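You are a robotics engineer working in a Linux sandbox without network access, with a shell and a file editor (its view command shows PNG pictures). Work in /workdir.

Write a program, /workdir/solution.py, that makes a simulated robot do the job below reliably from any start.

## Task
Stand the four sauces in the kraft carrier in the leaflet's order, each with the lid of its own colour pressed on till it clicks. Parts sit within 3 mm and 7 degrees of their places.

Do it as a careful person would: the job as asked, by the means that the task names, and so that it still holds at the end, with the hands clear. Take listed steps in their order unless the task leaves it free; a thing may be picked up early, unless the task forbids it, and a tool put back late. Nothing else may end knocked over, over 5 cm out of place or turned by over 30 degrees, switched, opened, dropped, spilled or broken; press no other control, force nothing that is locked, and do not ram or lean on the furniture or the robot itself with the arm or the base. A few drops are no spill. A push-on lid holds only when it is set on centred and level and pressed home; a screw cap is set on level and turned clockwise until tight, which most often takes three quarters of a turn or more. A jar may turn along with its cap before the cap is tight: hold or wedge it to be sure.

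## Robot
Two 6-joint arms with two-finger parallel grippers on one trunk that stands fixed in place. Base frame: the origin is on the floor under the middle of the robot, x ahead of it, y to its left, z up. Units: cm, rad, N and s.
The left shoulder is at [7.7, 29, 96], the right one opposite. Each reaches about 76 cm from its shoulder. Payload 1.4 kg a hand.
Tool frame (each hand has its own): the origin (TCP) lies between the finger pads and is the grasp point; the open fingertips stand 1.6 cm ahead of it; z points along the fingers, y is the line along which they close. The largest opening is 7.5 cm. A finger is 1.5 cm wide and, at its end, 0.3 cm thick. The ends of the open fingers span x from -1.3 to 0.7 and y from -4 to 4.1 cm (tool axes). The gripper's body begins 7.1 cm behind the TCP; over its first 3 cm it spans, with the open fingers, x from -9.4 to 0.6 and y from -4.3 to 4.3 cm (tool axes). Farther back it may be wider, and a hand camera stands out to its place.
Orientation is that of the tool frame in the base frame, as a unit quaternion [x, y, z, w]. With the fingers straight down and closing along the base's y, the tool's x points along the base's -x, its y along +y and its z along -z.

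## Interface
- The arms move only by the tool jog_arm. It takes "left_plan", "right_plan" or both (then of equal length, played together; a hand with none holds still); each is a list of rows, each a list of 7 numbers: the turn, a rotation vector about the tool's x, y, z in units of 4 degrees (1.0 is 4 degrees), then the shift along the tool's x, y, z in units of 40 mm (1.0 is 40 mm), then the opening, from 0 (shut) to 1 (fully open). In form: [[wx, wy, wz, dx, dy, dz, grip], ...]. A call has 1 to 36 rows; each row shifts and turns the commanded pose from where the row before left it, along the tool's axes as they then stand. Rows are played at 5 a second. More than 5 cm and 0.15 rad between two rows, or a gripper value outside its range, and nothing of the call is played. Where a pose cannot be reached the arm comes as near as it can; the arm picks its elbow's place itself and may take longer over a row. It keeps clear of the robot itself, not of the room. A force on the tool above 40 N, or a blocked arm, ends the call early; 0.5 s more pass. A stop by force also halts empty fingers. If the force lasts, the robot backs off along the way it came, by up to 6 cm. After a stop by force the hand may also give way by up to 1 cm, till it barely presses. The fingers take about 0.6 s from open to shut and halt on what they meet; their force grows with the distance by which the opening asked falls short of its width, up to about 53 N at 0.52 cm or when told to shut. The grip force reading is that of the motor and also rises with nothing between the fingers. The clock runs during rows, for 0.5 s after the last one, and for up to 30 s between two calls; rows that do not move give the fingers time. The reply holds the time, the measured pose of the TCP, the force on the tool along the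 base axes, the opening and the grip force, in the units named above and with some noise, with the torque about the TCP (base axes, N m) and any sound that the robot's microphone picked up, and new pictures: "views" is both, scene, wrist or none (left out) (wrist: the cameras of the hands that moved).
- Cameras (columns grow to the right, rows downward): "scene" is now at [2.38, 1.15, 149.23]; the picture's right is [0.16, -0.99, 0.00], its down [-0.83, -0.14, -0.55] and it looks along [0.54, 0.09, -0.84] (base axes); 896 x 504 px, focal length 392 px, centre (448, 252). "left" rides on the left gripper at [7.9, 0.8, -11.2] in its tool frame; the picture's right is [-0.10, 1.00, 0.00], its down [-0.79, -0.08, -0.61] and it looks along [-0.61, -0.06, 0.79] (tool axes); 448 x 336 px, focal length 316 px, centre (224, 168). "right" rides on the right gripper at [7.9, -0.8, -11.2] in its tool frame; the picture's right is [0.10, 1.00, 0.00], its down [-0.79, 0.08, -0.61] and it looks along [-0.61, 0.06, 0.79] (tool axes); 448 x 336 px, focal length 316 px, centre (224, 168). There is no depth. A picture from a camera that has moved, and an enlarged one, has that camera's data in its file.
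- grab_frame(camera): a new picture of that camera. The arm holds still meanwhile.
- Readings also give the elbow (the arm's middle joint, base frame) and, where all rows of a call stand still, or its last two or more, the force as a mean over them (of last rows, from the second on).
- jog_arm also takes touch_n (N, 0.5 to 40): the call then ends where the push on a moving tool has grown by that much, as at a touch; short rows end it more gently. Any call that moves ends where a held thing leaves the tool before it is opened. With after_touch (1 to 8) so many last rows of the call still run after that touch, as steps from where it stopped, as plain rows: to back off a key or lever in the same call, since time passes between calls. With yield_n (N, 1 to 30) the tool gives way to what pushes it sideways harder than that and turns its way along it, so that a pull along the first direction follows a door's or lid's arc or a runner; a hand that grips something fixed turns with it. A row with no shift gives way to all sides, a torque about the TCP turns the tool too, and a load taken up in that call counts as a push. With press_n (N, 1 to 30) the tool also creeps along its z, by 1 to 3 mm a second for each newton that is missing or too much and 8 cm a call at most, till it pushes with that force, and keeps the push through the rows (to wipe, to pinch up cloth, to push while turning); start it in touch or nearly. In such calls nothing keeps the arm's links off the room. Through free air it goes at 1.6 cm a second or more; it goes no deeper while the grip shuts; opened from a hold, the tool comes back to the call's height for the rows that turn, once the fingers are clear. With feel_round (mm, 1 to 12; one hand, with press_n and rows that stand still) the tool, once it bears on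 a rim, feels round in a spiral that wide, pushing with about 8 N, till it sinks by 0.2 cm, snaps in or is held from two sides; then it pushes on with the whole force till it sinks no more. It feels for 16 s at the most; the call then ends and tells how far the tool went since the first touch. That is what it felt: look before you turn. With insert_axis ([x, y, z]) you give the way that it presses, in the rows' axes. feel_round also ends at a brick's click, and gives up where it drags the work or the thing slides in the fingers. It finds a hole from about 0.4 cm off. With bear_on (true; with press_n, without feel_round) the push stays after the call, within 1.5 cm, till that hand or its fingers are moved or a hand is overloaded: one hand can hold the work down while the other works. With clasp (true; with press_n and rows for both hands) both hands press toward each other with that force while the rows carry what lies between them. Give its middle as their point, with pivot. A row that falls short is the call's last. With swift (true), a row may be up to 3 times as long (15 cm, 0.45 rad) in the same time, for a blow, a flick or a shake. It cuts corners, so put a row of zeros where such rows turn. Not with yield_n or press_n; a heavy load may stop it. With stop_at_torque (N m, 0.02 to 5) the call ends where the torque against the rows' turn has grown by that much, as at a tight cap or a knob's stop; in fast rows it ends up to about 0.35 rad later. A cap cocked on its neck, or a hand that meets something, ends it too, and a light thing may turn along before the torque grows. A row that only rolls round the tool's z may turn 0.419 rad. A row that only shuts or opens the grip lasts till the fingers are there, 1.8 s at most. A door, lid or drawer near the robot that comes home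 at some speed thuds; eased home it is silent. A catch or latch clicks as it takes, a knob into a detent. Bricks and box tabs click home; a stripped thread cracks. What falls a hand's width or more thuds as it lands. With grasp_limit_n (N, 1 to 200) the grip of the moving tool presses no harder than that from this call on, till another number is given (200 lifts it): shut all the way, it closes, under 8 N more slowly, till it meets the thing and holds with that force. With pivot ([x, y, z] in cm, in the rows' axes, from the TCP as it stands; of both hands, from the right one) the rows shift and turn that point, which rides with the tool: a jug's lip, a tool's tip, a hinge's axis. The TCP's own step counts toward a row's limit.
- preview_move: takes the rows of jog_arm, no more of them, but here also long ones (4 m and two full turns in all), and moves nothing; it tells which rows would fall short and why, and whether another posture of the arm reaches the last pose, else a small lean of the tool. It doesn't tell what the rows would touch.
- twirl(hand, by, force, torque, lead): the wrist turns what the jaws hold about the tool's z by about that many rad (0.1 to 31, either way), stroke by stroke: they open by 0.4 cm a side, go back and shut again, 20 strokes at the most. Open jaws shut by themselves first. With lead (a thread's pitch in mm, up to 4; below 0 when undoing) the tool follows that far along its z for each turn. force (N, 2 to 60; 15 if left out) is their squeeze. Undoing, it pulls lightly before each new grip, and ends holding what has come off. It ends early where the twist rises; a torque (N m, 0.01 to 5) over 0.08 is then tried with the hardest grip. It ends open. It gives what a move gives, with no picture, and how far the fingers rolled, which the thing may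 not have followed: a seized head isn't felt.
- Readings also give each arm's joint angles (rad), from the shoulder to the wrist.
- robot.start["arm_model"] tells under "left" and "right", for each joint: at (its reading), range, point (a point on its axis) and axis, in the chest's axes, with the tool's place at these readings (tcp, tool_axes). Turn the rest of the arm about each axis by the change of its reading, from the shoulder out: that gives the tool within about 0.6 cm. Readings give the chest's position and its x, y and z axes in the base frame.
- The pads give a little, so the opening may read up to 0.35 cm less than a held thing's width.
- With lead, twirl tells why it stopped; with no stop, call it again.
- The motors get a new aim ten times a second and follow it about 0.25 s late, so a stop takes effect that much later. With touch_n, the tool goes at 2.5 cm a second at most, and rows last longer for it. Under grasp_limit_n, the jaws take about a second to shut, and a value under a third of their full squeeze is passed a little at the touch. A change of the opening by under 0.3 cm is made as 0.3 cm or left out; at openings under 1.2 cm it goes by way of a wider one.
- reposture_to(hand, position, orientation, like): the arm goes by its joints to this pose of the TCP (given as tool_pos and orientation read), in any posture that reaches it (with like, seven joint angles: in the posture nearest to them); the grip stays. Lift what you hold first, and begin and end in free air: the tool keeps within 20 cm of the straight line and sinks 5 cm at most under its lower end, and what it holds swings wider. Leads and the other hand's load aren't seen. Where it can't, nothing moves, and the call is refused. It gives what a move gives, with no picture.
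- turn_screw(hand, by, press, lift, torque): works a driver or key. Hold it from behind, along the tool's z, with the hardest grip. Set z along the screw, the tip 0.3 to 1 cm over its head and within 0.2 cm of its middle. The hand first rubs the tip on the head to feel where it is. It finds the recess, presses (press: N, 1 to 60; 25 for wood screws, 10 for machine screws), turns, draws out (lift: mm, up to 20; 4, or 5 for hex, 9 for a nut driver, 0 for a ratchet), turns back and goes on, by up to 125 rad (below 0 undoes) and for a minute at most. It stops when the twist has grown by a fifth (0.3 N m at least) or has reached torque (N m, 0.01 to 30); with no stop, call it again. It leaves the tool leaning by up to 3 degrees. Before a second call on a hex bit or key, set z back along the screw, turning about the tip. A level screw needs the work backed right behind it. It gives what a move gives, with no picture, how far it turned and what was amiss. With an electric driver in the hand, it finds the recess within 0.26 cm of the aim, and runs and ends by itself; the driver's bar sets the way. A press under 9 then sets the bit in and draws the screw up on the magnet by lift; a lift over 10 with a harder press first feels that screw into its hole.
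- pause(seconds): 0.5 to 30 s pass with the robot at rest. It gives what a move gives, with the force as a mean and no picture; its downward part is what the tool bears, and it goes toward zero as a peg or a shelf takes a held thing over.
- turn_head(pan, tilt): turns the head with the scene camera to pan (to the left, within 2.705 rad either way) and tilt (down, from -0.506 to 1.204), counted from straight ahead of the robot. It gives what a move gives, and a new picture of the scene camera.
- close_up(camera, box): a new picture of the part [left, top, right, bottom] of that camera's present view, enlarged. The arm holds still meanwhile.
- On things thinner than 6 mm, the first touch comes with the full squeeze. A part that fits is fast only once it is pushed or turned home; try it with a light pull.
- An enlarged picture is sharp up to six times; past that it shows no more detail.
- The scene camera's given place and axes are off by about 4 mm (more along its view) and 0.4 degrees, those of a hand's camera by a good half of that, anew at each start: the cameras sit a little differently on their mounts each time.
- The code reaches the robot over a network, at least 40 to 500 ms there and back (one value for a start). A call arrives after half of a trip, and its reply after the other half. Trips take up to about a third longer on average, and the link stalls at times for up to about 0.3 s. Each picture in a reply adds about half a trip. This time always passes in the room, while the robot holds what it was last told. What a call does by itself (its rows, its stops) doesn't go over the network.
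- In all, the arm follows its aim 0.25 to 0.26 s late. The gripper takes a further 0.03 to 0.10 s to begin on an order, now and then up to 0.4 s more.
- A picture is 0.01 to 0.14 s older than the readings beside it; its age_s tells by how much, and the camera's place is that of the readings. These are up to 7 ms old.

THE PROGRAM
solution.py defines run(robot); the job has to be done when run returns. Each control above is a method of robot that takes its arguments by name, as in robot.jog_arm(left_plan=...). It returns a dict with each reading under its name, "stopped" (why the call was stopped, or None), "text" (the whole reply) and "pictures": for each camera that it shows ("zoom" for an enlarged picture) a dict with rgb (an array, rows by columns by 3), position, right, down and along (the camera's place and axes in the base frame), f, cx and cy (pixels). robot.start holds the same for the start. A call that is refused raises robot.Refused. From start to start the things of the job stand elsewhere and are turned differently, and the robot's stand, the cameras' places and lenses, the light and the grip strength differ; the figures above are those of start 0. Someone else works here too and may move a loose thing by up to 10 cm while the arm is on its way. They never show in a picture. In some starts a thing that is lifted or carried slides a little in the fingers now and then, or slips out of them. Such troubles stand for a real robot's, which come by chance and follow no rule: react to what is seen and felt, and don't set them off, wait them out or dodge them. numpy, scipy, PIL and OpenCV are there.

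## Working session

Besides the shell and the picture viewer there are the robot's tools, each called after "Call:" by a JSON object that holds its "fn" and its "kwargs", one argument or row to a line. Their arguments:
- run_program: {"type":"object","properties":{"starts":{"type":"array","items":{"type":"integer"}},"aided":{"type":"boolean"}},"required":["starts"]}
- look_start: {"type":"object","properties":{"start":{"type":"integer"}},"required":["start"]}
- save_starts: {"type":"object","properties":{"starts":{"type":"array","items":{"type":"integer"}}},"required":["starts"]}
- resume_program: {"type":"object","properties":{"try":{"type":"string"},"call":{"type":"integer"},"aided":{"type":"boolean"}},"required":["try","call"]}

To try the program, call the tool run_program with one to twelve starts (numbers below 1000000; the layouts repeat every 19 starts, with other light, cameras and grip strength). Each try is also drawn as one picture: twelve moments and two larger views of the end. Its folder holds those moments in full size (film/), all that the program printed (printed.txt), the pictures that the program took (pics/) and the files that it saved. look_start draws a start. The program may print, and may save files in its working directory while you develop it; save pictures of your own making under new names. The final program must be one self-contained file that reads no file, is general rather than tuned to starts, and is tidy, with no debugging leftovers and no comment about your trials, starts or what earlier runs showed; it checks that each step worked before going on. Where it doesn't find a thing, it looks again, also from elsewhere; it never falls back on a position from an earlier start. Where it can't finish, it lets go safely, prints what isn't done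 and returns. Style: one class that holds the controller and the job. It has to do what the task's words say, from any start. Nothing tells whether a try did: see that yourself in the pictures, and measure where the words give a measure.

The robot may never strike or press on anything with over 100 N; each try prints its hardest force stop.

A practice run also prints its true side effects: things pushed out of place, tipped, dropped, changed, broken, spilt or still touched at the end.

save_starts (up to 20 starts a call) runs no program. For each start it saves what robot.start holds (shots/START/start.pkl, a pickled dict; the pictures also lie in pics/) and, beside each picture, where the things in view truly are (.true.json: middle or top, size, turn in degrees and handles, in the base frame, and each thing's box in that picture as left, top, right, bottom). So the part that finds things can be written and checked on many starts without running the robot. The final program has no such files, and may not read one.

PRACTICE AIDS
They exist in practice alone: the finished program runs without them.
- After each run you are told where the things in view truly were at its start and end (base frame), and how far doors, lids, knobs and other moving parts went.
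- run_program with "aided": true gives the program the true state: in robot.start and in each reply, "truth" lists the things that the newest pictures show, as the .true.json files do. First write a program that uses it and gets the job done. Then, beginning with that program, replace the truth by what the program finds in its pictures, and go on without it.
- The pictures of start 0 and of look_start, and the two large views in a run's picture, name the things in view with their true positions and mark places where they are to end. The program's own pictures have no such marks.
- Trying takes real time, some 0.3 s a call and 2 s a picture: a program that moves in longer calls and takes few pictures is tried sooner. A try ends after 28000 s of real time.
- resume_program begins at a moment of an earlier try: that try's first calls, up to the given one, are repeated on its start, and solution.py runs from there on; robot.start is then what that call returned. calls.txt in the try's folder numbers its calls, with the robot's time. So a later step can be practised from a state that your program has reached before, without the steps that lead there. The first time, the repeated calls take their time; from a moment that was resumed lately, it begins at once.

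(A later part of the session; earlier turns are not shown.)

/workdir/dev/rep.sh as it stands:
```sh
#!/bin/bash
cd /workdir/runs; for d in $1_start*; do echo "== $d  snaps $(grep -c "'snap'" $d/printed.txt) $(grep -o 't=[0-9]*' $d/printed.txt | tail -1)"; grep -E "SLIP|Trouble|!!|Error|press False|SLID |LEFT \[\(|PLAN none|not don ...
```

Call:
{"fn": "run_program", "kwargs": {
  "starts": [19,20,21,26,27,33],
  "aided": true
}}

```text
start 19: the program ran to its end; ended at 503 s after 312 calls; force stops 0; side effects: none; picture: runs/017_start19/film.png
truly, at the start (base frame, cm): kraft cup carrier middle [57.5, -0.3, 77.0], turned -92.0 degrees; red chilli sauce portion middle [53.4, 24.5, 78.1], turned -90.0 degrees; yellow mustard sauce portion middle [45.4, 24.5, 78.1], turned -90.0 degrees; green herb sauce portion middle [53.5, 32.5, 78.1], turned -90.0 degrees; black soy sauce portion middle [45.5, 32.5, 78.1], turned -90.0 degrees; red sauce lid middle [60.2, -23.0, 76.9], turned -101.0 degrees; yellow sauce lid middle [50.8, -29.3, 76.9], turned -101.0 degrees; green sauce lid middle [58.6, -30.9, 76.9], turned -101.0 degrees; black sauce lid middle [52.3, -21.5, 76.9], turned -101.0 degrees; white cup tray middle [49.5, 28.5, 76.4], turned -90.0 degrees; grey lid tray middle [55.5, -26.2, 76.4], turned -101.0 degrees
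truly, at the end (base frame, cm): kraft cup carrier middle [39.0, -0.2, 77.0], turned -92.0 degrees; red chilli sauce portion middle [39.4, 9.1, 78.0], turned -115.0 degrees; yellow mustard sauce portion middle [39.1, 2.8, 78.0], turned -133.0 degrees; green herb sauce portion middle [38.9, -3.3, 78.0], turned -153.0 degrees; black soy sauce portion middle [38.6, -9.4, 78.0], turned -141.0 degrees; red sauce lid middle [39.4, 9.1, 79.4], turned -60.0 degrees; yellow sauce lid middle [39.1, 2.8, 79.4], turned -43.0 degrees; green sauce lid middle [38.9, -3.3, 79.4], turned -16.0 degrees; black sauce lid middle [38.6, -9.4, 79.4], turned -54.0 degrees; scalloped lunch box right front flap middle [37.2, -58.7, 89.9], turned to 82.6 degrees (shut 0.0, open 90.0); scalloped lunch box front wall middle [46.3, -55.2, 91.3], turned to 71.9 degrees (shut 0.0, open 90.0); scalloped lunch box right wall middle [36.5, -62.9, 84.5], turned to 69.4 degrees (shut 0.0, open 90.0); scalloped lunch box middle [46.5, -60.3, 82.0], turned -178.0 degrees; scalloped lunch box left front flap middle [55.7, -57.9, 90.0], turned to 82.5 degrees (shut 0.0, open 90.0); white cup tray middle [49.5, 28.5, 76.4], turned -90.0 degrees; scalloped lunch box left wall middle [56.8, -62.1, 84.5], turned to 69.0 degrees (shut 0.0, open 90.0)
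truly, parts that move: scalloped lunch box front wall turns from 0 (shut) to 90 (open) degrees: 71.9 at the start, 71.9 to 71.9 on the way, 71.9 at the end; scalloped lunch box left front flap turns from 0 (shut) to 90 (open) degrees: 82.5 at the start, 82.5 to 82.5 on the way, 82.5 at the end; scalloped lunch box left wall turns from 0 (shut) to 90 (open) degrees: 69 at the start, 69 to 69 on the way, 69 at the end; scalloped lunch box right wall turns from 0 (shut) to 90 (open) degrees: 69.4 at the start, 69.4 to 69.4 on the way, 69.4 at the end; box blank right back flap turns from 0 (shut) to 90 (open) degrees: 0 at the start, 0 to 0 on the way, 0 at the end; scalloped lunch box right front flap turns from 0 (shut) to 90 (open) degrees: 82.6 at the start, 82.6 to 82.6 on the way, 82.6 at the end; scalloped lunch box left back flap turns from 0 (shut) to 90 (open) degrees: 77.5 at the start, 77.5 to 77.5 on the way, 77.5 at the end

start 20: the program ran to its end; ended at 881 s after 524 calls; force stops 1, the hardest at 57 N; side effects: none; picture: runs/017_start20/film.png
truly, at the start (base frame, cm): kraft cup carrier middle [47.6, -1.0, 77.0], turned 29.0 degrees; red chilli sauce portion middle [45.1, 15.0, 78.1], turned -178.0 degrees; yellow mustard sauce portion middle [34.6, 17.9, 78.1], turned -90.0 degrees; green herb sauce portion middle [41.4, 22.0, 78.1], turned 132.0 degrees; black soy sauce portion middle [34.6, 25.9, 78.1], turned -90.0 degrees; red sauce lid middle [47.7, -26.8, 76.9], turned -91.0 degrees; yellow sauce lid middle [39.5, -34.7, 76.9], turned -91.0 degrees; green sauce lid middle [47.5, -34.8, 76.9], turned -91.0 degrees; black sauce lid middle [39.7, -26.7, 76.9], turned -91.0 degrees; white cup tray middle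 [38.6, 21.9, 76.4], turned -90.0 degrees; grey lid tray middle [43.6, -30.7, 76.4], turned -91.0 degrees
truly, at the end (base frame, cm): kraft cup carrier middle [41.7, 1.3, 77.0], turned 32.0 degrees; red chilli sauce portion middle [49.7, 6.3, 78.0], turned 173.0 degrees; yellow mustard sauce portion middle [44.3, 2.9, 78.0], turned -62.0 degrees; green herb sauce portion middle [39.0, -0.4, 78.0], turned 144.0 degrees; black soy sauce portion middle [33.9, -3.6, 78.0], turned 165.0 degrees; red sauce lid middle [44.9, -18.3, 76.5], turned 73.0 degrees; yellow sauce lid middle [39.6, -35.0, 76.9], turned -92.0 degrees; green sauce lid middle [47.6, -35.2, 76.9], turned -92.0 degrees; black sauce lid middle [39.9, -27.0, 76.9], turned -92.0 degrees; scalloped lunch box front wall middle [36.3, -60.2, 91.3], turned to 71.9 degrees (shut 0.0, open 90.0); scalloped lunch box right front flap middle [27.2, -63.7, 89.9], turned to 82.6 degrees (shut 0.0, open 90.0); scalloped lunch box right wall middle [26.5, -67.9, 84.5], turned to 69.4 degrees (shut 0.0, open 90.0); scalloped lunch box left front flap middle [45.6, -62.9, 90.0], turned to 82.5 degrees (shut 0.0, open 90.0); grey lid tray middle [43.7, -31.2, 76.4], turned -92.0 degrees; white cup tray middle [38.6, 21.9, 76.4], turned -90.0 degrees; rubber stamp middle [60.5, -54.5, 79.9], turned -82.0 degrees
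truly, parts that move: scalloped lunch box front wall turns from 0 (shut) to 90 (open) degrees: 71.9 at the start, 71.9 to 71.9 on the way, 71.9 at the end; scalloped lunch box right front flap turns from 0 (shut) to 90 (open) degrees: 82.6 at the start, 82.6 to 82.6 on the way, 82.6 at the end; scalloped lunch box right wall turns from 0 (shut) to 90 (open) degrees: 69.4 at the start, 69.4 to 69.4 on the way, 69.4 at the end; scalloped lunch box left front flap turns from 0 (shut) to 90 (open) degrees: 82.5 at the start, 82.5 to 82.5 on the way, 82.5 at the end; scalloped lunch box left wall turns from 0 (shut) to 90 (open) degrees: 69 at the start, 69 to 69 on the way, 69 at the end

start 21: the program ran to its end; ended at 217 s after 147 calls; force stops 0; side effects: none; picture: runs/017_start21/film.png
truly, at the start (base frame, cm): kraft cup carrier middle [44.8, 3.2, 77.0], turned -3.0 degrees; red chilli sauce portion middle [41.3, 24.2, 78.1], turned -85.0 degrees; yellow mustard sauce portion middle [33.4, 23.4, 78.1], turned -85.0 degrees; green herb sauce portion middle [40.6, 32.1, 78.1], turned -85.0 degrees; black soy sauce portion middle [32.6, 31.4, 78.1], turned -85.0 degrees; red sauce lid middle [48.9, -23.5, 76.9], turned -94.0 degrees; yellow sauce lid middle [40.4, -30.9, 76.9], turned -94.0 degrees; green sauce lid middle [48.3, -31.5, 76.9], turned -94.0 degrees; black sauce lid middle [41.0, -22.9, 76.9], turned -94.0 degrees; white cup tray middle [37.0, 27.8, 76.4], turned -85.0 degrees; grey lid tray middle [44.7, -27.2, 76.4], turned -94.0 degrees
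truly, at the end (base frame, cm): kraft cup carrier middle [38.9, 1.4, 77.0], turned -3.0 degrees; red chilli sauce portion middle [48.3, 0.9, 78.0], turned -111.0 degrees; yellow mustard sauce portion middle [42.1, 1.1, 78.0], turned -111.0 degrees; green herb sauce portion middle [35.9, 1.5, 78.0], turned -119.0 degrees; black soy sauce portion middle [34.1, 10.2, 77.9], turned -131.0 degrees; red sauce lid middle [48.9, -23.5, 76.9], turned -94.0 degrees; yellow sauce lid middle [40.4, -30.9, 76.9], turned -94.0 degrees; green sauce lid middle [48.3, -31.5, 76.9], turned -94.0 degrees; black sauce lid middle [41.0, -22.9, 76.9], turned -94.0 degrees; scalloped lunch box right front flap middle [27.2, -58.7, 89.9], turned to 82.6 degrees (shut 0.0, open 90.0); scalloped lunch box front wall middle [36.3, -55.2, 91.3], turned to 71.9 degrees (shut 0.0, open 90.0); scalloped lunch box right wall middle [26.5, -62.9, 84.5], turned to 69.4 degrees (shut 0.0, open 90.0); white cup tray middle [37.0, 27.8, 76.4], turned -85.0 degrees; scalloped lunch box left wall middle [46.8, -62.1, 84.5], turned to 69.0 degrees (shut 0.0, open 90.0); grey lid tray middle [44.7, -27.2, 76.4], turned -94.0 degrees; scalloped lunch box back wall middle [36.9, -70.4, 77.0], turned to 57.3 degrees (shut 0.0, open 90.0)
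truly, parts that move: scalloped lunch box right front flap turns from 0 (shut) to 90 (open) degrees: 82.6 at the start, 82.6 to 82.6 on the way, 82.6 at the end; scalloped lunch box front wall turns from 0 (shut) to 90 (open) degrees: 71.9 at the start, 71.9 to 71.9 on the way, 71.9 at the end; scalloped lunch box right wall turns from 0 (shut) to 90 (open) degrees: 69.4 at the start, 69.4 to 69.4 on the way, 69.4 at the end; scalloped lunch box left front flap turns from 0 (shut) to 90 (open) degrees: 82.5 at the start, 82.5 to 82.5 on the way, 82.5 at the end; scalloped lunch box left wall turns from 0 (shut) to 90 (open) degrees: 69 at the start, 69 to 69 on the way, 69 at the end; scalloped lunch box right back flap turns from 0 (shut) to 90 (open) degrees: 77.7 at the start, 77.7 to 77.7 on the way, 77.7 at the end; scalloped lunch box back wall turns from 0 (shut) to 90 (open) degrees: 57.3 at the start, 57.3 to 57.3 on the way, 57.3 at the end

start 26: the program ran to its end; ended at 621 s after 378 calls; force stops 0; side effects: none; picture: runs/017_start26/film.png
truly, at the start (base frame, cm): kraft cup carrier middle [55.3, -2.3, 77.0], turned -16.0 degrees; red chilli sauce portion middle [47.2, 19.2, 78.1], turned -105.0 degrees; yellow mustard sauce portion middle [40.8, 19.0, 78.1], turned -90.0 degrees; green herb sauce portion middle [51.5, 28.9, 78.1], turned 83.0 degrees; black soy sauce portion middle [40.8, 27.0, 78.1], turned -90.0 degrees; red sauce lid middle [53.9, -28.2, 76.9], turned -95.0 degrees; yellow sauce lid middle [45.2, -35.5, 76.9], turned -95.0 degrees; green sauce lid middle [53.2, -36.1, 76.9], turned -95.0 degrees; black sauce lid middle [45.9, -27.5, 76.9], turned -95.0 degrees; scalloped lunch box right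 front flap middle [32.2, -63.7, 89.9], turned to 82.6 degrees (shut 0.0, open 90.0); scalloped lunch box front wall middle [41.3, -60.2, 91.3], turned to 71.9 degrees (shut 0.0, open 90.0); scalloped lunch box right wall middle [31.5, -67.9, 84.5], turned to 69.4 degrees (shut 0.0, open 90.0); scalloped lunch box left front flap middle [50.6, -62.9, 90.0], turned to 82.5 degrees (shut 0.0, open 90.0); white cup tray middle [44.8, 23.0, 76.4], turned -90.0 degrees; scalloped lunch box left wall middle [51.8, -67.1, 84.5], turned to 69.0 degrees (shut 0.0, open 90.0); grey lid tray middle [49.5, -31.8, 76.4], turned -95.0 degrees
truly, at the end (base frame, cm): kraft cup carrier middle [40.2, -5.3, 77.0], turned 46.0 degrees; red chilli sauce portion middle [46.7, 1.4, 78.0], turned -122.0 degrees; yellow mustard sauce portion middle [42.4, -3.2, 78.0], turned -168.0 degrees; green herb sauce portion middle [38.1, -7.6, 78.0], turned -9.0 degrees; black soy sauce portion middle [33.8, -12.0, 78.0], turned 174.0 degrees; red sauce lid middle [46.7, 1.4, 79.4], turned -25.0 degrees; yellow sauce lid middle [42.4, -3.2, 79.4], turned -48.0 degrees; green sauce lid middle [38.1, -7.6, 79.4], turned -50.0 degrees; black sauce lid middle [33.8, -12.0, 79.4], turned -66.0 degrees; scalloped lunch box right front flap middle [32.2, -63.7, 89.9], turned to 82.6 degrees (shut 0.0, open 90.0); scalloped lunch box front wall middle [41.3, -60.2, 91.3], turned to 71.9 degrees (shut 0.0, open 90.0); scalloped lunch box right wall middle [31.5, -67.9, 84.5], turned to 69.4 degrees (shut 0.0, open 90.0); scalloped lunch box left front flap middle [50.6, -62.9, 90.0], turned to 82.5 degrees (shut 0.0, open 90.0); grey lid tray middle [49.5, -31.5, 76.4], turned -95.0 degrees; white cup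 tray middle [44.8, 23.0, 76.4], turned -90.0 degrees; scalloped lunch box left wall middle [51.8, -67.1, 84.5], turned to 69.0 degrees (shut 0.0, open 90.0)
truly, parts that move: scalloped lunch box right front flap turns from 0 (shut) to 90 (open) degrees: 82.6 at the start, 82.6 to 82.6 on the way, 82.6 at the end; scalloped lunch box front wall turns from 0 (shut) to 90 (open) degrees: 71.9 at the start, 71.9 to 71.9 on the way, 71.9 at the end; scalloped lunch box right wall turns from 0 (shut) to 90 (open) degrees: 69.4 at the start, 69.4 to 69.4 on the way, 69.4 at the end; scalloped lunch box left front flap turns from 0 (shut) to 90 (open) degrees: 82.5 at the start, 82.5 to 82.5 on the way, 82.5 at the end; scalloped lunch box left wall turns from 0 (shut) to 90 (open) degrees: 69 at the start, 69 to 69 on the way, 69 at the end; box blank right back flap turns from 0 (shut) to 90 (open) degrees: 0 at the start, 0 to 0 on the way, 0 at the end; order box back wall turns from 0 (shut) to 90 (open) degrees: 90.7 at the start, 90.7 to 90.7 on the way, 90.7 at the end

start 27: the program ran to its end; ended at 127 s after 86 calls; force stops 0; side effects: none; picture: runs/017_start27/film.png
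truly, at the start (base frame, cm): kraft cup carrier middle [41.8, 1.2, 77.0], turned -167.0 degrees; red chilli sauce portion middle [40.5, 22.7, 78.1], turned 17.0 degrees; yellow mustard sauce portion middle [30.4, 21.7, 78.1], turned -94.0 degrees; green herb sauce portion middle [38.8, 29.2, 78.1], turned -94.0 degrees; black soy sauce portion middle [30.9, 29.7, 78.1], turned -94.0 degrees; red sauce lid middle [45.0, -23.2, 76.9], turned -100.0 degrees; yellow sauce lid middle [35.8, -29.7, 76.9], turned -100.0 degrees; green sauce lid middle [43.6, -31.1, 76.9], turned -100.0 degrees; black sauce lid middle [37.2, -21.8, 76.9], turned -100.0 degrees; white cup tray middle [34.6, 25.5, 76.4], turned -94.0 degrees; grey lid tray middle [40.4, -26.4, 76.4], turned -100.0 degrees
truly, at the end (base frame, cm): kraft cup carrier middle [39.0, -0.4, 77.0], turned -168.0 degrees; red chilli sauce portion middle [48.1, 1.6, 78.0], turned 8.0 degrees; yellow mustard sauce portion middle [39.0, 8.0, 77.9], turned -154.0 degrees; green herb sauce portion middle [38.8, 29.2, 78.1], turned -94.0 degrees; black soy sauce portion middle [30.9, 29.7, 78.1], turned -94.0 degrees; red sauce lid middle [45.0, -23.2, 76.9], turned -100.0 degrees; yellow sauce lid middle [35.8, -29.7, 76.9], turned -100.0 degrees; green sauce lid middle [43.6, -31.1, 76.9], turned -100.0 degrees; black sauce lid middle [37.2, -21.8, 76.9], turned -100.0 degrees; scalloped lunch box front wall middle [31.3, -55.2, 91.3], turned to 71.9 degrees (shut 0.0, open 90.0); scalloped lunch box right front flap middle [22.2, -58.7, 89.9], turned to 82.6 degrees (shut 0.0, open 90.0); scalloped lunch box right wall middle [21.5, -62.9, 84.5], turned to 69.4 degrees (shut 0.0, open 90.0); scalloped lunch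 box left wall middle [41.8, -62.1, 84.5], turned to 69.0 degrees (shut 0.0, open 90.0); white cup tray middle [34.6, 25.5, 76.4], turned -94.0 degrees; grey lid tray middle [40.4, -26.4, 76.4], turned -100.0 degrees; scalloped lunch box back wall middle [31.9, -70.4, 77.0], turned to 57.3 degrees (shut 0.0, open 90.0)
truly, parts that move: scalloped lunch box front wall turns from 0 (shut) to 90 (open) degrees: 71.9 at the start, 71.9 to 71.9 on the way, 71.9 at the end; scalloped lunch box right front flap turns from 0 (shut) to 90 (open) degrees: 82.6 at the start, 82.6 to 82.6 on the way, 82.6 at the end; scalloped lunch box right wall turns from 0 (shut) to 90 (open) degrees: 69.4 at the start, 69.4 to 69.4 on the way, 69.4 at the end; scalloped lunch box back wall turns from 0 (shut) to 90 (open) degrees: 57.3 at the start, 57.3 to 57.3 on the way, 57.3 at the end; scalloped lunch box left wall turns from 0 (shut) to 90 (open) degrees: 69 at the start, 69 to 69 on the way, 69 at the end

start 33: the program ran to its end; ended at 212 s after 114 calls; force stops 0; side effects: none; picture: runs/017_start33/film.png
truly, at the start (base frame, cm): kraft cup carrier middle [42.1, 2.8, 77.0], turned 23.0 degrees; red chilli sauce portion middle [42.8, 22.1, 78.1], turned 173.0 degrees; yellow mustard sauce portion middle [34.6, 20.8, 78.1], turned -96.0 degrees; green herb sauce portion middle [43.3, 28.0, 78.1], turned -96.0 degrees; black soy sauce portion middle [35.4, 28.8, 78.1], turned -96.0 degrees; red sauce lid middle [48.7, -25.3, 76.9], turned -92.0 degrees; yellow sauce lid middle [40.4, -33.0, 76.9], turned -92.0 degrees; green sauce lid middle [48.4, -33.3, 76.9], turned -92.0 degrees; black sauce lid middle [40.7, -25.0, 76.9], turned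 -92.0 degrees; grey lid tray middle [44.5, -29.2, 76.4], turned -92.0 degrees; white cup tray middle [39.0, 24.4, 76.4], turned -96.0 degrees
truly, at the end (base frame, cm): kraft cup carrier middle [37.7, -1.2, 77.0], turned 23.0 degrees; red chilli sauce portion middle [46.4, 2.4, 78.0], turned -159.0 degrees; yellow mustard sauce portion middle [40.6, 0.0, 78.0], turned -87.0 degrees; green herb sauce portion middle [43.2, 7.2, 78.0], turned 86.0 degrees; black soy sauce portion middle [35.4, 28.8, 78.1], turned -96.0 degrees; red sauce lid middle [48.7, -25.3, 76.9], turned -92.0 degrees; yellow sauce lid middle [40.4, -33.0, 76.9], turned -92.0 degrees; green sauce lid middle [48.4, -33.3, 76.9], turned -92.0 degrees; black sauce lid middle [40.7, -25.0, 76.9], turned -92.0 degrees; scalloped lunch box front wall middle [36.3, -60.2, 91.3], turned to 71.9 degrees (shut 0.0, open 90.0); scalloped lunch box right front flap middle [27.2, -63.7, 89.9], turned to 82.6 degrees (shut 0.0, open 90.0); scalloped lunch box right wall middle [26.5, -67.9, 84.5], turned to 69.4 degrees (shut 0.0, open 90.0); white cup tray middle [39.0, 24.4, 76.4], turned -96.0 degrees; grey lid tray middle [44.5, -29.2, 76.4], turned -92.0 degrees; rubber stamp middle [60.5, -54.5, 79.9], turned -82.0 degrees
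truly, parts that move: scalloped lunch box right front flap turns from 0 (shut) to 90 (open) degrees: 82.6 at the start, 82.6 to 82.6 on the way, 82.6 at the end; scalloped lunch box right wall turns from 0 (shut) to 90 (open) degrees: 69.4 at the start, 69.4 to 69.4 on the way, 69.4 at the end; scalloped lunch box front wall turns from 0 (shut) to 90 (open) degrees: 71.9 at the start, 71.9 to 71.9 on the way, 71.9 at the end; scalloped lunch box left wall turns from 0 (shut) to 90 (open) degrees: 69 at the start, 69 to 69 on the way, 69 at the end; box blank right back flap turns from 0 (shut) to 90 (open) degrees: 0 at the start, 0 to 0 on the way, 0 at the end
```

```bash
cd /workdir/dev && ./rep.sh 017 190; grep -n "ASKEW" ../runs/017_start20/printed.txt ../runs/017_start26/printed.txt | cut -c1-330
```

```text
== 017_start19  snaps 4 t=502
Trouble: the black cup is not where it was
SLIP cup black 1.0 [38.73 -8.78 85.44] [([39.0, -9.2, 78.0], 0)]
Trouble: slip
SLIP lid red 0.0 [ 60.31 -22.96  83.24] [([60.3, -22.8, 76.9], 0)]
Trouble: slip
SLIP lid yellow 0.6 [44.08 -9.64 84.93] [([50.5, -10.8, 76.5], 0)]
Trouble: slip
SLIP lid green 0.15 [ 55.81 -25.83  83.83] [([55.8, -26.0, 76.9], 0)]
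Trouble: slip
== 017_start20  snaps 0 t=749
Trouble: the carrier has been moved
SLIP cup yellow 0.0 [34.54 17.55 85.45] [([34.7, 18.0, 78.1], 0)]
Trouble: slip
SLIP lid red 0.15 [ 47.62 -22.75  83.9 ] [([47.8, -16.6, 76.5], 180)]
Trouble: slip
  !! 202 jog_arm stopped in row 3 (right hand): the force on the tool passed its limit at 57 N (the readings are from after the stop); the commanded pose is now the measured one {'stops so f
Trouble: stopped in row 3 (right hand): the force on the tool passed its limit at 57 N (the readings are from after the stop); the commanded pose is now the measured one
  !! 203 jog_arm None {'stops so far': '1, the hardest at 57 N'}
  !! 204 reposture_to None {'stops so far': '1, the hardest at 57 N'}
  !! 205 jog_arm None {'stops so far': '1, the hardest at 57 N'}
  !! 206 jog_arm None {'stops so far': '1, the hardest at 57 N'}
  !! 207 jog_arm None {'stops so far': '1, the hardest at 57 N'}
  !! 208 jog_arm None {'stops so far': '1, the hardest at 57 N'}
  !! 209 jog_arm None {'stops so far': '1, the hardest at 57 N'}
  !! 210 turn_head None {'stops so far': '1, the hardest at 57 N'}
  !! 213 jog_arm None {'stops so far': '1, the hardest at 57 N'}
  !! 215 jog_arm None {'stops so far': '1, the hardest at 57 N'}
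  !! 217 jog_arm None {'stops so far': '1, the hardest at 57 N'}
  !! 218 jog_arm None {'stops so far': '1, the hardest at 57 N'}
  !! 220 jog_arm None {'stops so far': '1, the hardest at 57 N'}
  !! 222 jog_arm None {'stops so far': '1, the hardest at 57 N'}
  !! 223 jog_arm None {'stops so far': '1, the hardest at 57 N'}
  !! 225 jog_arm None {'stops so far': '1, the hardest at 57 N'}
  !! 227 jog_arm None {'stops so far': '1, the hardest at 57 N'}
  !! 228 jog_arm None {'stops so far': '1, the hardest at 57 N'}
  !! 230 jog_arm None {'stops so far': '1, the hardest at 57 N'}
  !! 231 jog_arm None {'stops so far': '1, the hardest at 57 N'}
  !! 232 jog_arm None {'stops so far': '1, the hardest at 57 N'}
  !! 233 jog_arm None {'stops so far': '1, the hardest at 57 N'}
  !! 234 jog_arm None {'stops so far': '1, the hardest at 57 N'}
  !! 235 jog_arm None {'stops so far': '1, the hardest at 57 N'}
  !! 236 jog_arm None {'stops so far': '1, the hardest at 57 N'}
  !! 237 jog_arm None {'stops so far': '1, the hardest at 57 N'}
  !! 238 jog_arm None {'stops so far': '1, the hardest at 57 N'}
  !! 239 jog_arm None {'stops so far': '1, the hardest at 57 N'}
  !! 240 jog_arm None {'stops so far': '1, the hardest at 57 N'}
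  !! 241 jog_arm None {'stops so far': '1, the hardest at 57 N'}
   press False [(-3, -3, 8), (0, -2, 11), (-1, -1, 14), (-2, -2, 17), (-1, -3, 20), (-2, -1, 22), (-1, -2, 26), (0, -1, 26), (-2, -3, 29), (-1, -2, 31), (1, -1, 34), (0, -2, 8)]
  !! 242 jog_arm None {'stops so far': '1, the hardest at 57 N'}
  !! 244 jog_arm None {'stops so far': '1, the hardest at 57 N'}
  !! 246 jog_arm None {'stops so far': '1, the hardest at 57 N'}
  !! 247 jog_arm None {'stops so far': '1, the hardest at 57 N'}
  !! 248 jog_arm None {'stops so far': '1, the hardest at 57 N'}
  !! 249 jog_arm None {'stops so far': '1, the hardest at 57 N'}
  !! 251 jog_arm None {'stops so far': '1, the hardest at 57 N'}
  !! 252 jog_arm None {'stops so far': '1, the hardest at 57 N'}
  !! 253 jog_arm None {'stops so far': '1, the hardest at 57 N'}
  !! 254 jog_arm None {'stops so far': '1, the hardest at 57 N'}
  !! 255 jog_arm None {'stops so far': '1, the hardest at 57 N'}
  !! 256 jog_arm None {'stops so far': '1, the hardest at 57 N'}
  !! 257 jog_arm None {'stops so far': '1, the hardest at 57 N'}
  !! 258 jog_arm None {'stops so far': '1, the hardest at 57 N'}
  !! 259 jog_arm None {'stops so far': '1, the hardest at 57 N'}
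  !! 260 jog_arm None {'stops so far': '1, the hardest at 57 N'}
  !! 261 jog_arm None {'stops so far': '1, the hardest at 57 N'}
  !! 262 jog_arm None {'stops so far': '1, the hardest at 57 N'}
   press False [(2, 1, 10), (-1, -2, 11), (1, 0, 14), (2, 1, 19), (0, -1, 20), (1, 0, 22), (-1, -1, 25), (0, 0, 26), (-1, -2, 29), (-2, -2, 32), (-3, -4, 34), (-1, -2, 7)]
  !! 263 jog_arm None {'stops so far': '1, the hardest at 57 N'}
  !! 265 jog_arm None {'stops so far': '1, the hardest at 57 N'}
  !! 267 jog_arm None {'stops so far': '1, the hardest at 57 N'}
  !! 268 jog_arm None {'stops so far': '1, the hardest at 57 N'}
  !! 269 jog_arm None {'stops so far': '1, the hardest at 57 N'}
  !! 270 jog_arm None {'stops so far': '1, the hardest at 57 N'}
  !! 271 jog_arm None {'stops so far': '1, the hardest at 57 N'}
  !! 272 jog_arm None {'stops so far': '1, the hardest at 57 N'}
  !! 273 jog_arm None {'stops so far': '1, the hardest at 57 N'}
  !! 274 jog_arm None {'stops so far': '1, the hardest at 57 N'}
  !! 276 jog_arm None {'stops so far': '1, the hardest at 57 N'}
   SLID [ 0.04 -0.09  0.13] [-0.51  2.49  0.31]
Trouble: the red lid does not go home
  !! 278 jog_arm None {'stops so far': '1, the hardest at 57 N'}
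  !! 279 jog_arm None {'stops so far': '1, the hardest at 57 N'}
  !! 280 jog_arm None {'stops so far': '1, the hardest at 57 N'}
  !! 281 jog_arm None {'stops so far': '1, the hardest at 57 N'}
  !! 282 jog_arm None {'stops so far': '1, the hardest at 57 N'}
  !! 283 jog_arm None {'stops so far': '1, the hardest at 57 N'}
  !! 284 turn_head None {'stops so far': '1, the hardest at 57 N'}
  !! 287 jog_arm None {'stops so far': '1, the hardest at 57 N'}
  !! 289 jog_arm None {'stops so far': '1, the hardest at 57 N'}
  !! 291 jog_arm None {'stops so far': '1, the hardest at 57 N'}
  !! 292 jog_arm None {'stops so far': '1, the hardest at 57 N'}
  !! 294 jog_arm None {'stops so far': '1, the hardest at 57 N'}
  !! 296 jog_arm None {'stops so far': '1, the hardest at 57 N'}
  !! 297 jog_arm None {'stops so far': '1, the hardest at 57 N'}
  !! 299 jog_arm None {'stops so far': '1, the hardest at 57 N'}
  !! 301 jog_arm None {'stops so far': '1, the hardest at 57 N'}
  !! 302 jog_arm None {'stops so far': '1, the hardest at 57 N'}
  !! 304 jog_arm None {'stops so far': '1, the hardest at 57 N'}
  !! 305 jog_arm None {'stops so far': '1, the hardest at 57 N'}
  !! 306 jog_arm None {'stops so far': '1, the hardest at 57 N'}
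  !! 307 jog_arm None {'stops so far': '1, the hardest at 57 N'}
  !! 308 jog_arm None {'stops so far': '1, the hardest at 57 N'}
  !! 309 jog_arm None {'stops so far': '1, the hardest at 57 N'}
  !! 310 jog_arm None {'stops so far': '1, the hardest at 57 N'}
  !! 311 jog_arm None {'stops so far': '1, the hardest at 57 N'}
  !! 312 jog_arm None {'stops so far': '1, the hardest at 57 N'}
  !! 313 jog_arm None {'stops so far': '1, the hardest at 57 N'}
  !! 314 jog_arm None {'stops so far': '1, the hardest at 57 N'}
  !! 315 jog_arm None {'stops so far': '1, the hardest at 57 N'}
   press False [(0, 0, 8), (3, 2, 12), (4, 2, 17), (1, -1, 19), (3, 0, 20), (-2, -2, 22), (-2, -3, 24), (0, 2, 28), (-1, -1, 29), (0, 0, 32), (1, 1, 34), (-2, -1, 7)]
  !! 316 jog_arm None {'stops so far': '1, the hardest at 57 N'}
  !! 318 jog_arm None {'stops so far': '1, the hardest at 57 N'}
  !! 320 jog_arm None {'stops so far': '1, the hardest at 57 N'}
  !! 321 jog_arm None {'stops so far': '1, the hardest at 57 N'}
  !! 322 jog_arm None {'stops so far': '1, the hardest at 57 N'}
  !! 323 jog_arm None {'stops so far': '1, the hardest at 57 N'}
  !! 324 jog_arm None {'stops so far': '1, the hardest at 57 N'}
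  !! 326 jog_arm None {'stops so far': '1, the hardest at 57 N'}
  !! 327 jog_arm None {'stops so far': '1, the hardest at 57 N'}
  !! 328 jog_arm None {'stops so far': '1, the hardest at 57 N'}
  !! 329 jog_arm None {'stops so far': '1, the hardest at 57 N'}
  !! 330 jog_arm None {'stops so far': '1, the hardest at 57 N'}
  !! 331 jog_arm None {'stops so far': '1, the hardest at 57 N'}
  !! 332 jog_arm None {'stops so far': '1, the hardest at 57 N'}
  !! 333 jog_arm None {'stops so far': '1, the hardest at 57 N'}
  !! 334 jog_arm None {'stops so far': '1, the hardest at 57 N'}
  !! 335 jog_arm None {'stops so far': '1, the hardest at 57 N'}
  !! 336 jog_arm None {'stops so far': '1, the hardest at 57 N'}
  !! 337 jog_arm None {'stops so far': '1, the hardest at 57 N'}
   press False [(0, -1, 6), (-5, -5, 11), (-2, -2, 14), (-1, -1, 16), (-2, 0, 19), (0, 0, 22), (-1, -1, 25), (1, 1, 28), (-3, -2, 29), (-1, -3, 31), (0, 0, 34), (-5, -4, 5)]
  !! 338 jog_arm None {'stops so far': '1, the hardest at 57 N'}
  !! 340 jog_arm None {'stops so far': '1, the hardest at 57 N'}
  !! 342 jog_arm None {'stops so far': '1, the hardest at 57 N'}
  !! 343 jog_arm None {'stops so far': '1, the hardest at 57 N'}
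  !! 344 jog_arm None {'stops so far': '1, the hardest at 57 N'}
  !! 345 jog_arm None {'stops so far': '1, the hardest at 57 N'}
  !! 346 jog_arm None {'stops so far': '1, the hardest at 57 N'}
  !! 348 jog_arm None {'stops so far': '1, the hardest at 57 N'}
  !! 349 jog_arm None {'stops so far': '1, the hardest at 57 N'}
  !! 350 jog_arm None {'stops so far': '1, the hardest at 57 N'}
  !! 351 jog_arm None {'stops so far': '1, the hardest at 57 N'}
  !! 352 jog_arm None {'stops so far': '1, the hardest at 57 N'}
  !! 353 jog_arm None {'stops so far': '1, the hardest at 57 N'}
  !! 354 jog_arm None {'stops so far': '1, the hardest at 57 N'}
  !! 355 jog_arm None {'stops so far': '1, the hardest at 57 N'}
  !! 356 jog_arm None {'stops so far': '1, the hardest at 57 N'}
  !! 357 jog_arm None {'stops so far': '1, the hardest at 57 N'}
  !! 358 jog_arm None {'stops so far': '1, the hardest at 57 N'}
  !! 359 jog_arm None {'stops so far': '1, the hardest at 57 N'}
   press False [(2, 2, 9), (0, -1, 11), (1, 0, 15), (-2, -2, 17), (0, 0, 20), (-2, -2, 22), (-3, -4, 25), (0, -1, 27), (-1, -2, 28), (-4, -4, 32), (-3, -3, 34), (-1, -2, 7)]
  !! 360 jog_arm None {'stops so far': '1, the hardest at 57 N'}
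   SLID [0.01 0.06 0.18] [ 0.5   4.58 -0.24]
Trouble: the red lid does not go home
  !! 362 jog_arm None {'stops so far': '1, the hardest at 57 N'}
  !! 363 jog_arm None {'stops so far': '1, the hardest at 57 N'}
  !! 364 jog_arm None {'stops so far': '1, the hardest at 57 N'}
  !! 365 jog_arm None {'stops so far': '1, the hardest at 57 N'}
  !! 366 jog_arm None {'stops so far': '1, the hardest at 57 N'}
  !! 367 jog_arm None {'stops so far': '1, the hardest at 57 N'}
  !! 368 turn_head None {'stops so far': '1, the hardest at 57 N'}
  !! 372 jog_arm None {'stops so far': '1, the hardest at 57 N'}
  !! 374 jog_arm None {'stops so far': '1, the hardest at 57 N'}
  !! 376 jog_arm None {'stops so far': '1, the hardest at 57 N'}
  !! 377 jog_arm None {'stops so far': '1, the hardest at 57 N'}
  !! 379 jog_arm None {'stops so far': '1, the hardest at 57 N'}
  !! 381 jog_arm None {'stops so far': '1, the hardest at 57 N'}
  !! 382 jog_arm None {'stops so far': '1, the hardest at 57 N'}
  !! 384 jog_arm None {'stops so far': '1, the hardest at 57 N'}
  !! 386 jog_arm None {'stops so far': '1, the hardest at 57 N'}
  !! 387 jog_arm None {'stops so far': '1, the hardest at 57 N'}
  !! 388 jog_arm None {'stops so far': '1, the hardest at 57 N'}
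  !! 389 jog_arm None {'stops so far': '1, the hardest at 57 N'}
  !! 390 jog_arm None {'stops so far': '1, the hardest at 57 N'}
  !! 391 jog_arm None {'stops so far': '1, the hardest at 57 N'}
  !! 392 jog_arm None {'stops so far': '1, the hardest at 57 N'}
  !! 393 jog_arm None {'stops so far': '1, the hardest at 57 N'}
  !! 395 jog_arm None {'stops so far': '1, the hardest at 57 N'}
  !! 396 jog_arm None {'stops so far': '1, the hardest at 57 N'}
  !! 397 jog_arm None {'stops so far': '1, the hardest at 57 N'}
  !! 398 jog_arm None {'stops so far': '1, the hardest at 57 N'}
  !! 399 jog_arm None {'stops so far': '1, the hardest at 57 N'}
  !! 400 jog_arm None {'stops so far': '1, the hardest at 57 N'}
  !! 401 jog_arm None {'stops so far': '1, the hardest at 57 N'}
  !! 402 jog_arm None {'stops so far': '1, the hardest at 57 N'}
  !! 403 jog_arm None {'stops so far': '1, the hardest at 57 N'}
  !! 404 jog_arm None {'stops so far': '1, the hardest at 57 N'}
  !! 405 jog_arm None {'stops so far': '1, the hardest at 57 N'}
  !! 406 jog_arm None {'stops so far': '1, the hardest at 57 N'}
   press False [(-2, -3, 6), (-1, -1, 10), (2, 2, 14), (-2, -2, 15), (-1, -2, 20), (-1, -2, 22), (-4, -4, 24), (-1, -2, 26), (-5, -6, 29), (-1, -2, 31), (0, -1, 35), (1, 0, 8)]
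  !! 407 jog_arm None {'stops so far': '1, the hardest at 57 N'}
  !! 409 jog_arm None {'stops so far': '1, the hardest at 57 N'}
  !! 411 jog_arm None {'stops so far': '1, the hardest at 57 N'}
  !! 413 jog_arm None {'stops so far': '1, the hardest at 57 N'}
  !! 414 jog_arm None {'stops so far': '1, the hardest at 57 N'}
  !! 415 jog_arm None {'stops so far': '1, the hardest at 57 N'}
  !! 416 jog_arm None {'stops so far': '1, the hardest at 57 N'}
  !! 417 jog_arm None {'stops so far': '1, the hardest at 57 N'}
  !! 418 jog_arm None {'stops so far': '1, the hardest at 57 N'}
  !! 419 jog_arm None {'stops so far': '1, the hardest at 57 N'}
  !! 420 jog_arm None {'stops so far': '1, the hardest at 57 N'}
  !! 421 jog_arm None {'stops so far': '1, the hardest at 57 N'}
  !! 422 jog_arm None {'stops so far': '1, the hardest at 57 N'}
  !! 423 jog_arm None {'stops so far': '1, the hardest at 57 N'}
  !! 424 jog_arm None {'stops so far': '1, the hardest at 57 N'}
   press False [(1, 2, 9), (4, 3, 14), (3, 2, 15), (0, -1, 16), (2, 2, 20), (-1, -1, 22), (-2, -1, 25), (0, 1, 27), (-2, -1, 29), (1, 1, 32), (-3, -2, 34), (-4, -2, 6)]
  !! 425 jog_arm None {'stops so far': '1, the hardest at 57 N'}
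  !! 427 jog_arm None {'stops so far': '1, the hardest at 57 N'}
  !! 429 jog_arm None {'stops so far': '1, the hardest at 57 N'}
  !! 430 jog_arm None {'stops so far': '1, the hardest at 57 N'}
  !! 431 jog_arm None {'stops so far': '1, the hardest at 57 N'}
  !! 432 jog_arm None {'stops so far': '1, the hardest at 57 N'}
   SLID [-0.06  0.01  0.15] [ 0.25  0.77 -0.14]
  !! 434 jog_arm None {'stops so far': '1, the hardest at 57 N'}
Trouble: the red lid is not as it was in the fingers
  !! 436 jog_arm None {'stops so far': '1, the hardest at 57 N'}
  !! 437 jog_arm None {'stops so far': '1, the hardest at 57 N'}
  !! 438 jog_arm None {'stops so far': '1, the hardest at 57 N'}
  !! 439 jog_arm None {'stops so far': '1, the hardest at 57 N'}
  !! 440 jog_arm None {'stops so far': '1, the hardest at 57 N'}
  !! 441 jog_arm None {'stops so far': '1, the hardest at 57 N'}
  !! 442 turn_head None {'stops so far': '1, the hardest at 57 N'}
  !! 445 jog_arm None {'stops so far': '1, the hardest at 57 N'}
  !! 447 jog_arm None {'stops so far': '1, the hardest at 57 N'}
  !! 449 jog_arm None {'stops so far': '1, the hardest at 57 N'}
  !! 451 jog_arm None {'stops so far': '1, the hardest at 57 N'}
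  !! 453 jog_arm None {'stops so far': '1, the hardest at 57 N'}
  !! 454 jog_arm None {'stops so far': '1, the hardest at 57 N'}
  !! 456 jog_arm None {'stops so far': '1, the hardest at 57 N'}
  !! 458 jog_arm None {'stops so far': '1, the hardest at 57 N'}
  !! 459 jog_arm None {'stops so far': '1, the hardest at 57 N'}
  !! 460 jog_arm None {'stops so far': '1, the hardest at 57 N'}
  !! 461 jog_arm None {'stops so far': '1, the hardest at 57 N'}
  !! 462 jog_arm None {'stops so far': '1, the hardest at 57 N'}
  !! 463 jog_arm None {'stops so far': '1, the hardest at 57 N'}
  !! 464 jog_arm None {'stops so far': '1, the hardest at 57 N'}
  !! 465 jog_arm None {'stops so far': '1, the hardest at 57 N'}
  !! 467 jog_arm None {'stops so far': '1, the hardest at 57 N'}
  !! 468 jog_arm None {'stops so far': '1, the hardest at 57 N'}
  !! 469 jog_arm None {'stops so far': '1, the hardest at 57 N'}
  !! 470 jog_arm None {'stops so far': '1, the hardest at 57 N'}
  !! 471 jog_arm None {'stops so far': '1, the hardest at 57 N'}
  !! 472 jog_arm None {'stops so far': '1, the hardest at 57 N'}
  !! 473 jog_arm None {'stops so far': '1, the hardest at 57 N'}
  !! 474 jog_arm None {'stops so far': '1, the hardest at 57 N'}
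  !! 475 jog_arm None {'stops so far': '1, the hardest at 57 N'}
  !! 476 jog_arm None {'stops so far': '1, the hardest at 57 N'}
  !! 477 jog_arm None {'stops so far': '1, the hardest at 57 N'}
  !! 478 jog_arm None {'stops so far': '1, the hardest at 57 N'}
   press False [(-1, -2, 6), (4, 2, 12), (1, 1, 13), (-2, -2, 17), (-2, -3, 18), (2, 2, 23), (-1, -2, 24), (1, 0, 26), (-1, 0, 29), (3, 2, 33), (-1, -1, 34), (-5, -4, 6)]
  !! 479 jog_arm None {'stops so far': '1, the hardest at 57 N'}
  !! 481 jog_arm None {'stops so far': '1, the hardest at 57 N'}
  !! 483 jog_arm None {'stops so far': '1, the hardest at 57 N'}
  !! 484 jog_arm None {'stops so far': '1, the hardest at 57 N'}
  !! 486 jog_arm None {'stops so far': '1, the hardest at 57 N'}
  !! 487 jog_arm None {'stops so far': '1, the hardest at 57 N'}
  !! 488 jog_arm None {'stops so far': '1, the hardest at 57 N'}
  !! 489 jog_arm None {'stops so far': '1, the hardest at 57 N'}
  !! 490 jog_arm None {'stops so far': '1, the hardest at 57 N'}
  !! 491 jog_arm None {'stops so far': '1, the hardest at 57 N'}
  !! 492 jog_arm None {'stops so far': '1, the hardest at 57 N'}
  !! 493 jog_arm None {'stops so far': '1, the hardest at 57 N'}
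  !! 494 jog_arm None {'stops so far': '1, the hardest at 57 N'}
  !! 495 jog_arm None {'stops so far': '1, the hardest at 57 N'}
  !! 496 jog_arm None {'stops so far': '1, the hardest at 57 N'}
  !! 497 jog_arm None {'stops so far': '1, the hardest at 57 N'}
   press False [(3, 3, 10), (3, 2, 12), (2, 1, 15), (1, 1, 17), (1, 1, 21), (0, -1, 22), (0, -1, 24), (-2, -3, 26), (0, -1, 28), (0, -1, 31), (-2, -2, 34), (-4, -3, 5)]
  !! 498 jog_arm None {'stops so far': '1, the hardest at 57 N'}
  !! 500 jog_arm None {'stops so far': '1, the hardest at 57 N'}
  !! 502 jog_arm None {'stops so far': '1, the hardest at 57 N'}
  !! 503 jog_arm None {'stops so far': '1, the hardest at 57 N'}
  !! 505 jog_arm None {'stops so far': '1, the hardest at 57 N'}
  !! 506 jog_arm None {'stops so far': '1, the hardest at 57 N'}
  !! 507 jog_arm None {'stops so far': '1, the hardest at 57 N'}
  !! 508 jog_arm None {'stops so far': '1, the hardest at 57 N'}
  !! 509 jog_arm None {'stops so far': '1, the hardest at 57 N'}
  !! 510 jog_arm None {'stops so far': '1, the hardest at 57 N'}
  !! 511 jog_arm None {'stops so far': '1, the hardest at 57 N'}
  !! 512 jog_arm None {'stops so far': '1, the hardest at 57 N'}
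  !! 513 jog_arm None {'stops so far': '1, the hardest at 57 N'}
  !! 514 jog_arm None {'stops so far': '1, the hardest at 57 N'}
  !! 515 jog_arm None {'stops so far': '1, the hardest at 57 N'}
  !! 516 jog_arm None {'stops so far': '1, the hardest at 57 N'}
   press False [(2, 1, 8), (1, 1, 12), (1, 1, 14), (-1, -1, 17), (-5, -3, 19), (0, 0, 22), (-4, -4, 25), (-1, -1, 26), (0, -1, 28), (-1, 0, 31), (-2, -1, 33), (-6, -7, 4)]
  !! 517 jog_arm None {'stops so far': '1, the hardest at 57 N'}
   SLID [ 0.02 -0.01  0.15] [-0.41  4.26  0.26]
Trouble: the red lid does not go home
  !! 519 jog_arm None {'stops so far': '1, the hardest at 57 N'}
  !! 520 jog_arm None {'stops so far': '1, the hardest at 57 N'}
  !! 521 jog_arm None {'stops so far': '1, the hardest at 57 N'}
  !! 522 jog_arm None {'stops so far': '1, the hardest at 57 N'}
  !! 523 jog_arm None {'stops so far': '1, the hardest at 57 N'}
  !! 524 jog_arm None {'stops so far': '1, the hardest at 57 N'}
LEFT [('lid', 0), ('lid', 1), ('lid', 2), ('lid', 3)]
red_lid TILT 180 [45.8, -17.8, 76.5]
== 017_start21  snaps 0 t=214
SLIP cup black 0.6 [30.3  13.37 85.36] [([34.1, 10.2, 77.9], 80)]
Trouble: slip
Trouble: the black cup is not to be seen
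Trouble: the black cup is not to be seen
Trouble: the black cup is not to be seen
Trouble: the black cup is not to be seen
Trouble: the black cup is not to be seen
LEFT [('cup', 3), ('lid', 0), ('lid', 1), ('lid', 2), ('lid', 3)]
black_cup TILT 80 [34.1, 10.2, 77.9]
== 017_start26  snaps 4 t=621
SLIP cup red 0.15 [45.69 16.53 84.25] [([46.0, 17.0, 78.1], 0)]
Trouble: slip
SLIP lid red 1.0 [46.73  1.3  86.14] [([45.9, 0.9, 79.6], 28)]
Trouble: slip
SLIP lid red 0.85 [44.04  0.98 86.  ] [([44.8, 1.3, 79.6], 26)]
Trouble: slip
PLAN none [45.53  0.94 77.52] [45.53  0.94 77.52]
Trouble: no hand can take the red lid
SLIP lid red 0.15 [34.22  1.35 83.86] [([34.9, 1.7, 76.5], 0)]
Trouble: slip
== 017_start27  snaps 0 t=126
   SLID [-0.08  0.01  0.16] [-0.56  1.23  0.15]
SLIP cup yellow 0.85 [39.2   3.79 85.52] [([39.0, 8.0, 77.9], 80)]
Trouble: slip
Trouble: the yellow cup is not to be seen
Trouble: the yellow cup is not to be seen
Trouble: the yellow cup is not to be seen
Trouble: the yellow cup is not to be seen
Trouble: the yellow cup is not to be seen
LEFT [('cup', 1), ('cup', 2), ('cup', 3), ('lid', 0), ('lid', 1), ('lid', 2), ('lid', 3)]
yellow_cup TILT 80 [39.0, 8.0, 77.9]
== 017_start33  snaps 0 t=208
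SLIP cup green 0.85 [36.21  2.13 85.49] [([43.2, 7.2, 78.0], 80)]
Trouble: slip
Trouble: the green cup is not to be seen
Trouble: the green cup is not to be seen
Trouble: the green cup is not to be seen
Trouble: the green cup is not to be seen
Trouble: the green cup is not to be seen
LEFT [('cup', 2), ('cup', 3), ('lid', 0), ('lid', 1), ('lid', 2), ('lid', 3)]
green_cup TILT 80 [43.2, 7.2, 78.0]
../runs/017_start26/printed.txt:143:SURVEY c168 t=274 [40.53 -5.23 78.  ] -135 0:rc(0.00,0.07) 1:yc(0.07,0.03) 2:gc(-0.03,0.08) 3:bc(-0.05,0.06) ['bl', 'gl', 'rl', 'yl'] ('ASKEW', ('lid', 'red'), array([45.56,  0.67, 79.58]), 29)
../runs/017_start26/printed.txt:166:SURVEY c207 t=345 [39.94 -5.76 78.  ] -135 0:rc(-0.02,0.06) 1:yc(0.13,-0.07) 2:gc(-0.06,0.05) 3:bc(-0.07,0.03) ['bl', 'gl', 'rl', 'yl'] ('ASKEW', ('lid', 'red'), array([45.53,  0.94, 77.52]), 14)
../runs/017_start26/printed.txt:171:SURVEY c212 t=349 [39.88 -5.6  78.  ] -135 0:rc(-0.03,0.07) 1:yc(0.13,-0.07) 2:gc(-0.07,0.05) 3:bc(-0.07,0.02) ['bl', 'gl', 'rl', 'yl'] ('ASKEW', ('lid', 'red'), array([44.78,  1.23, 78.86]), 24)
```

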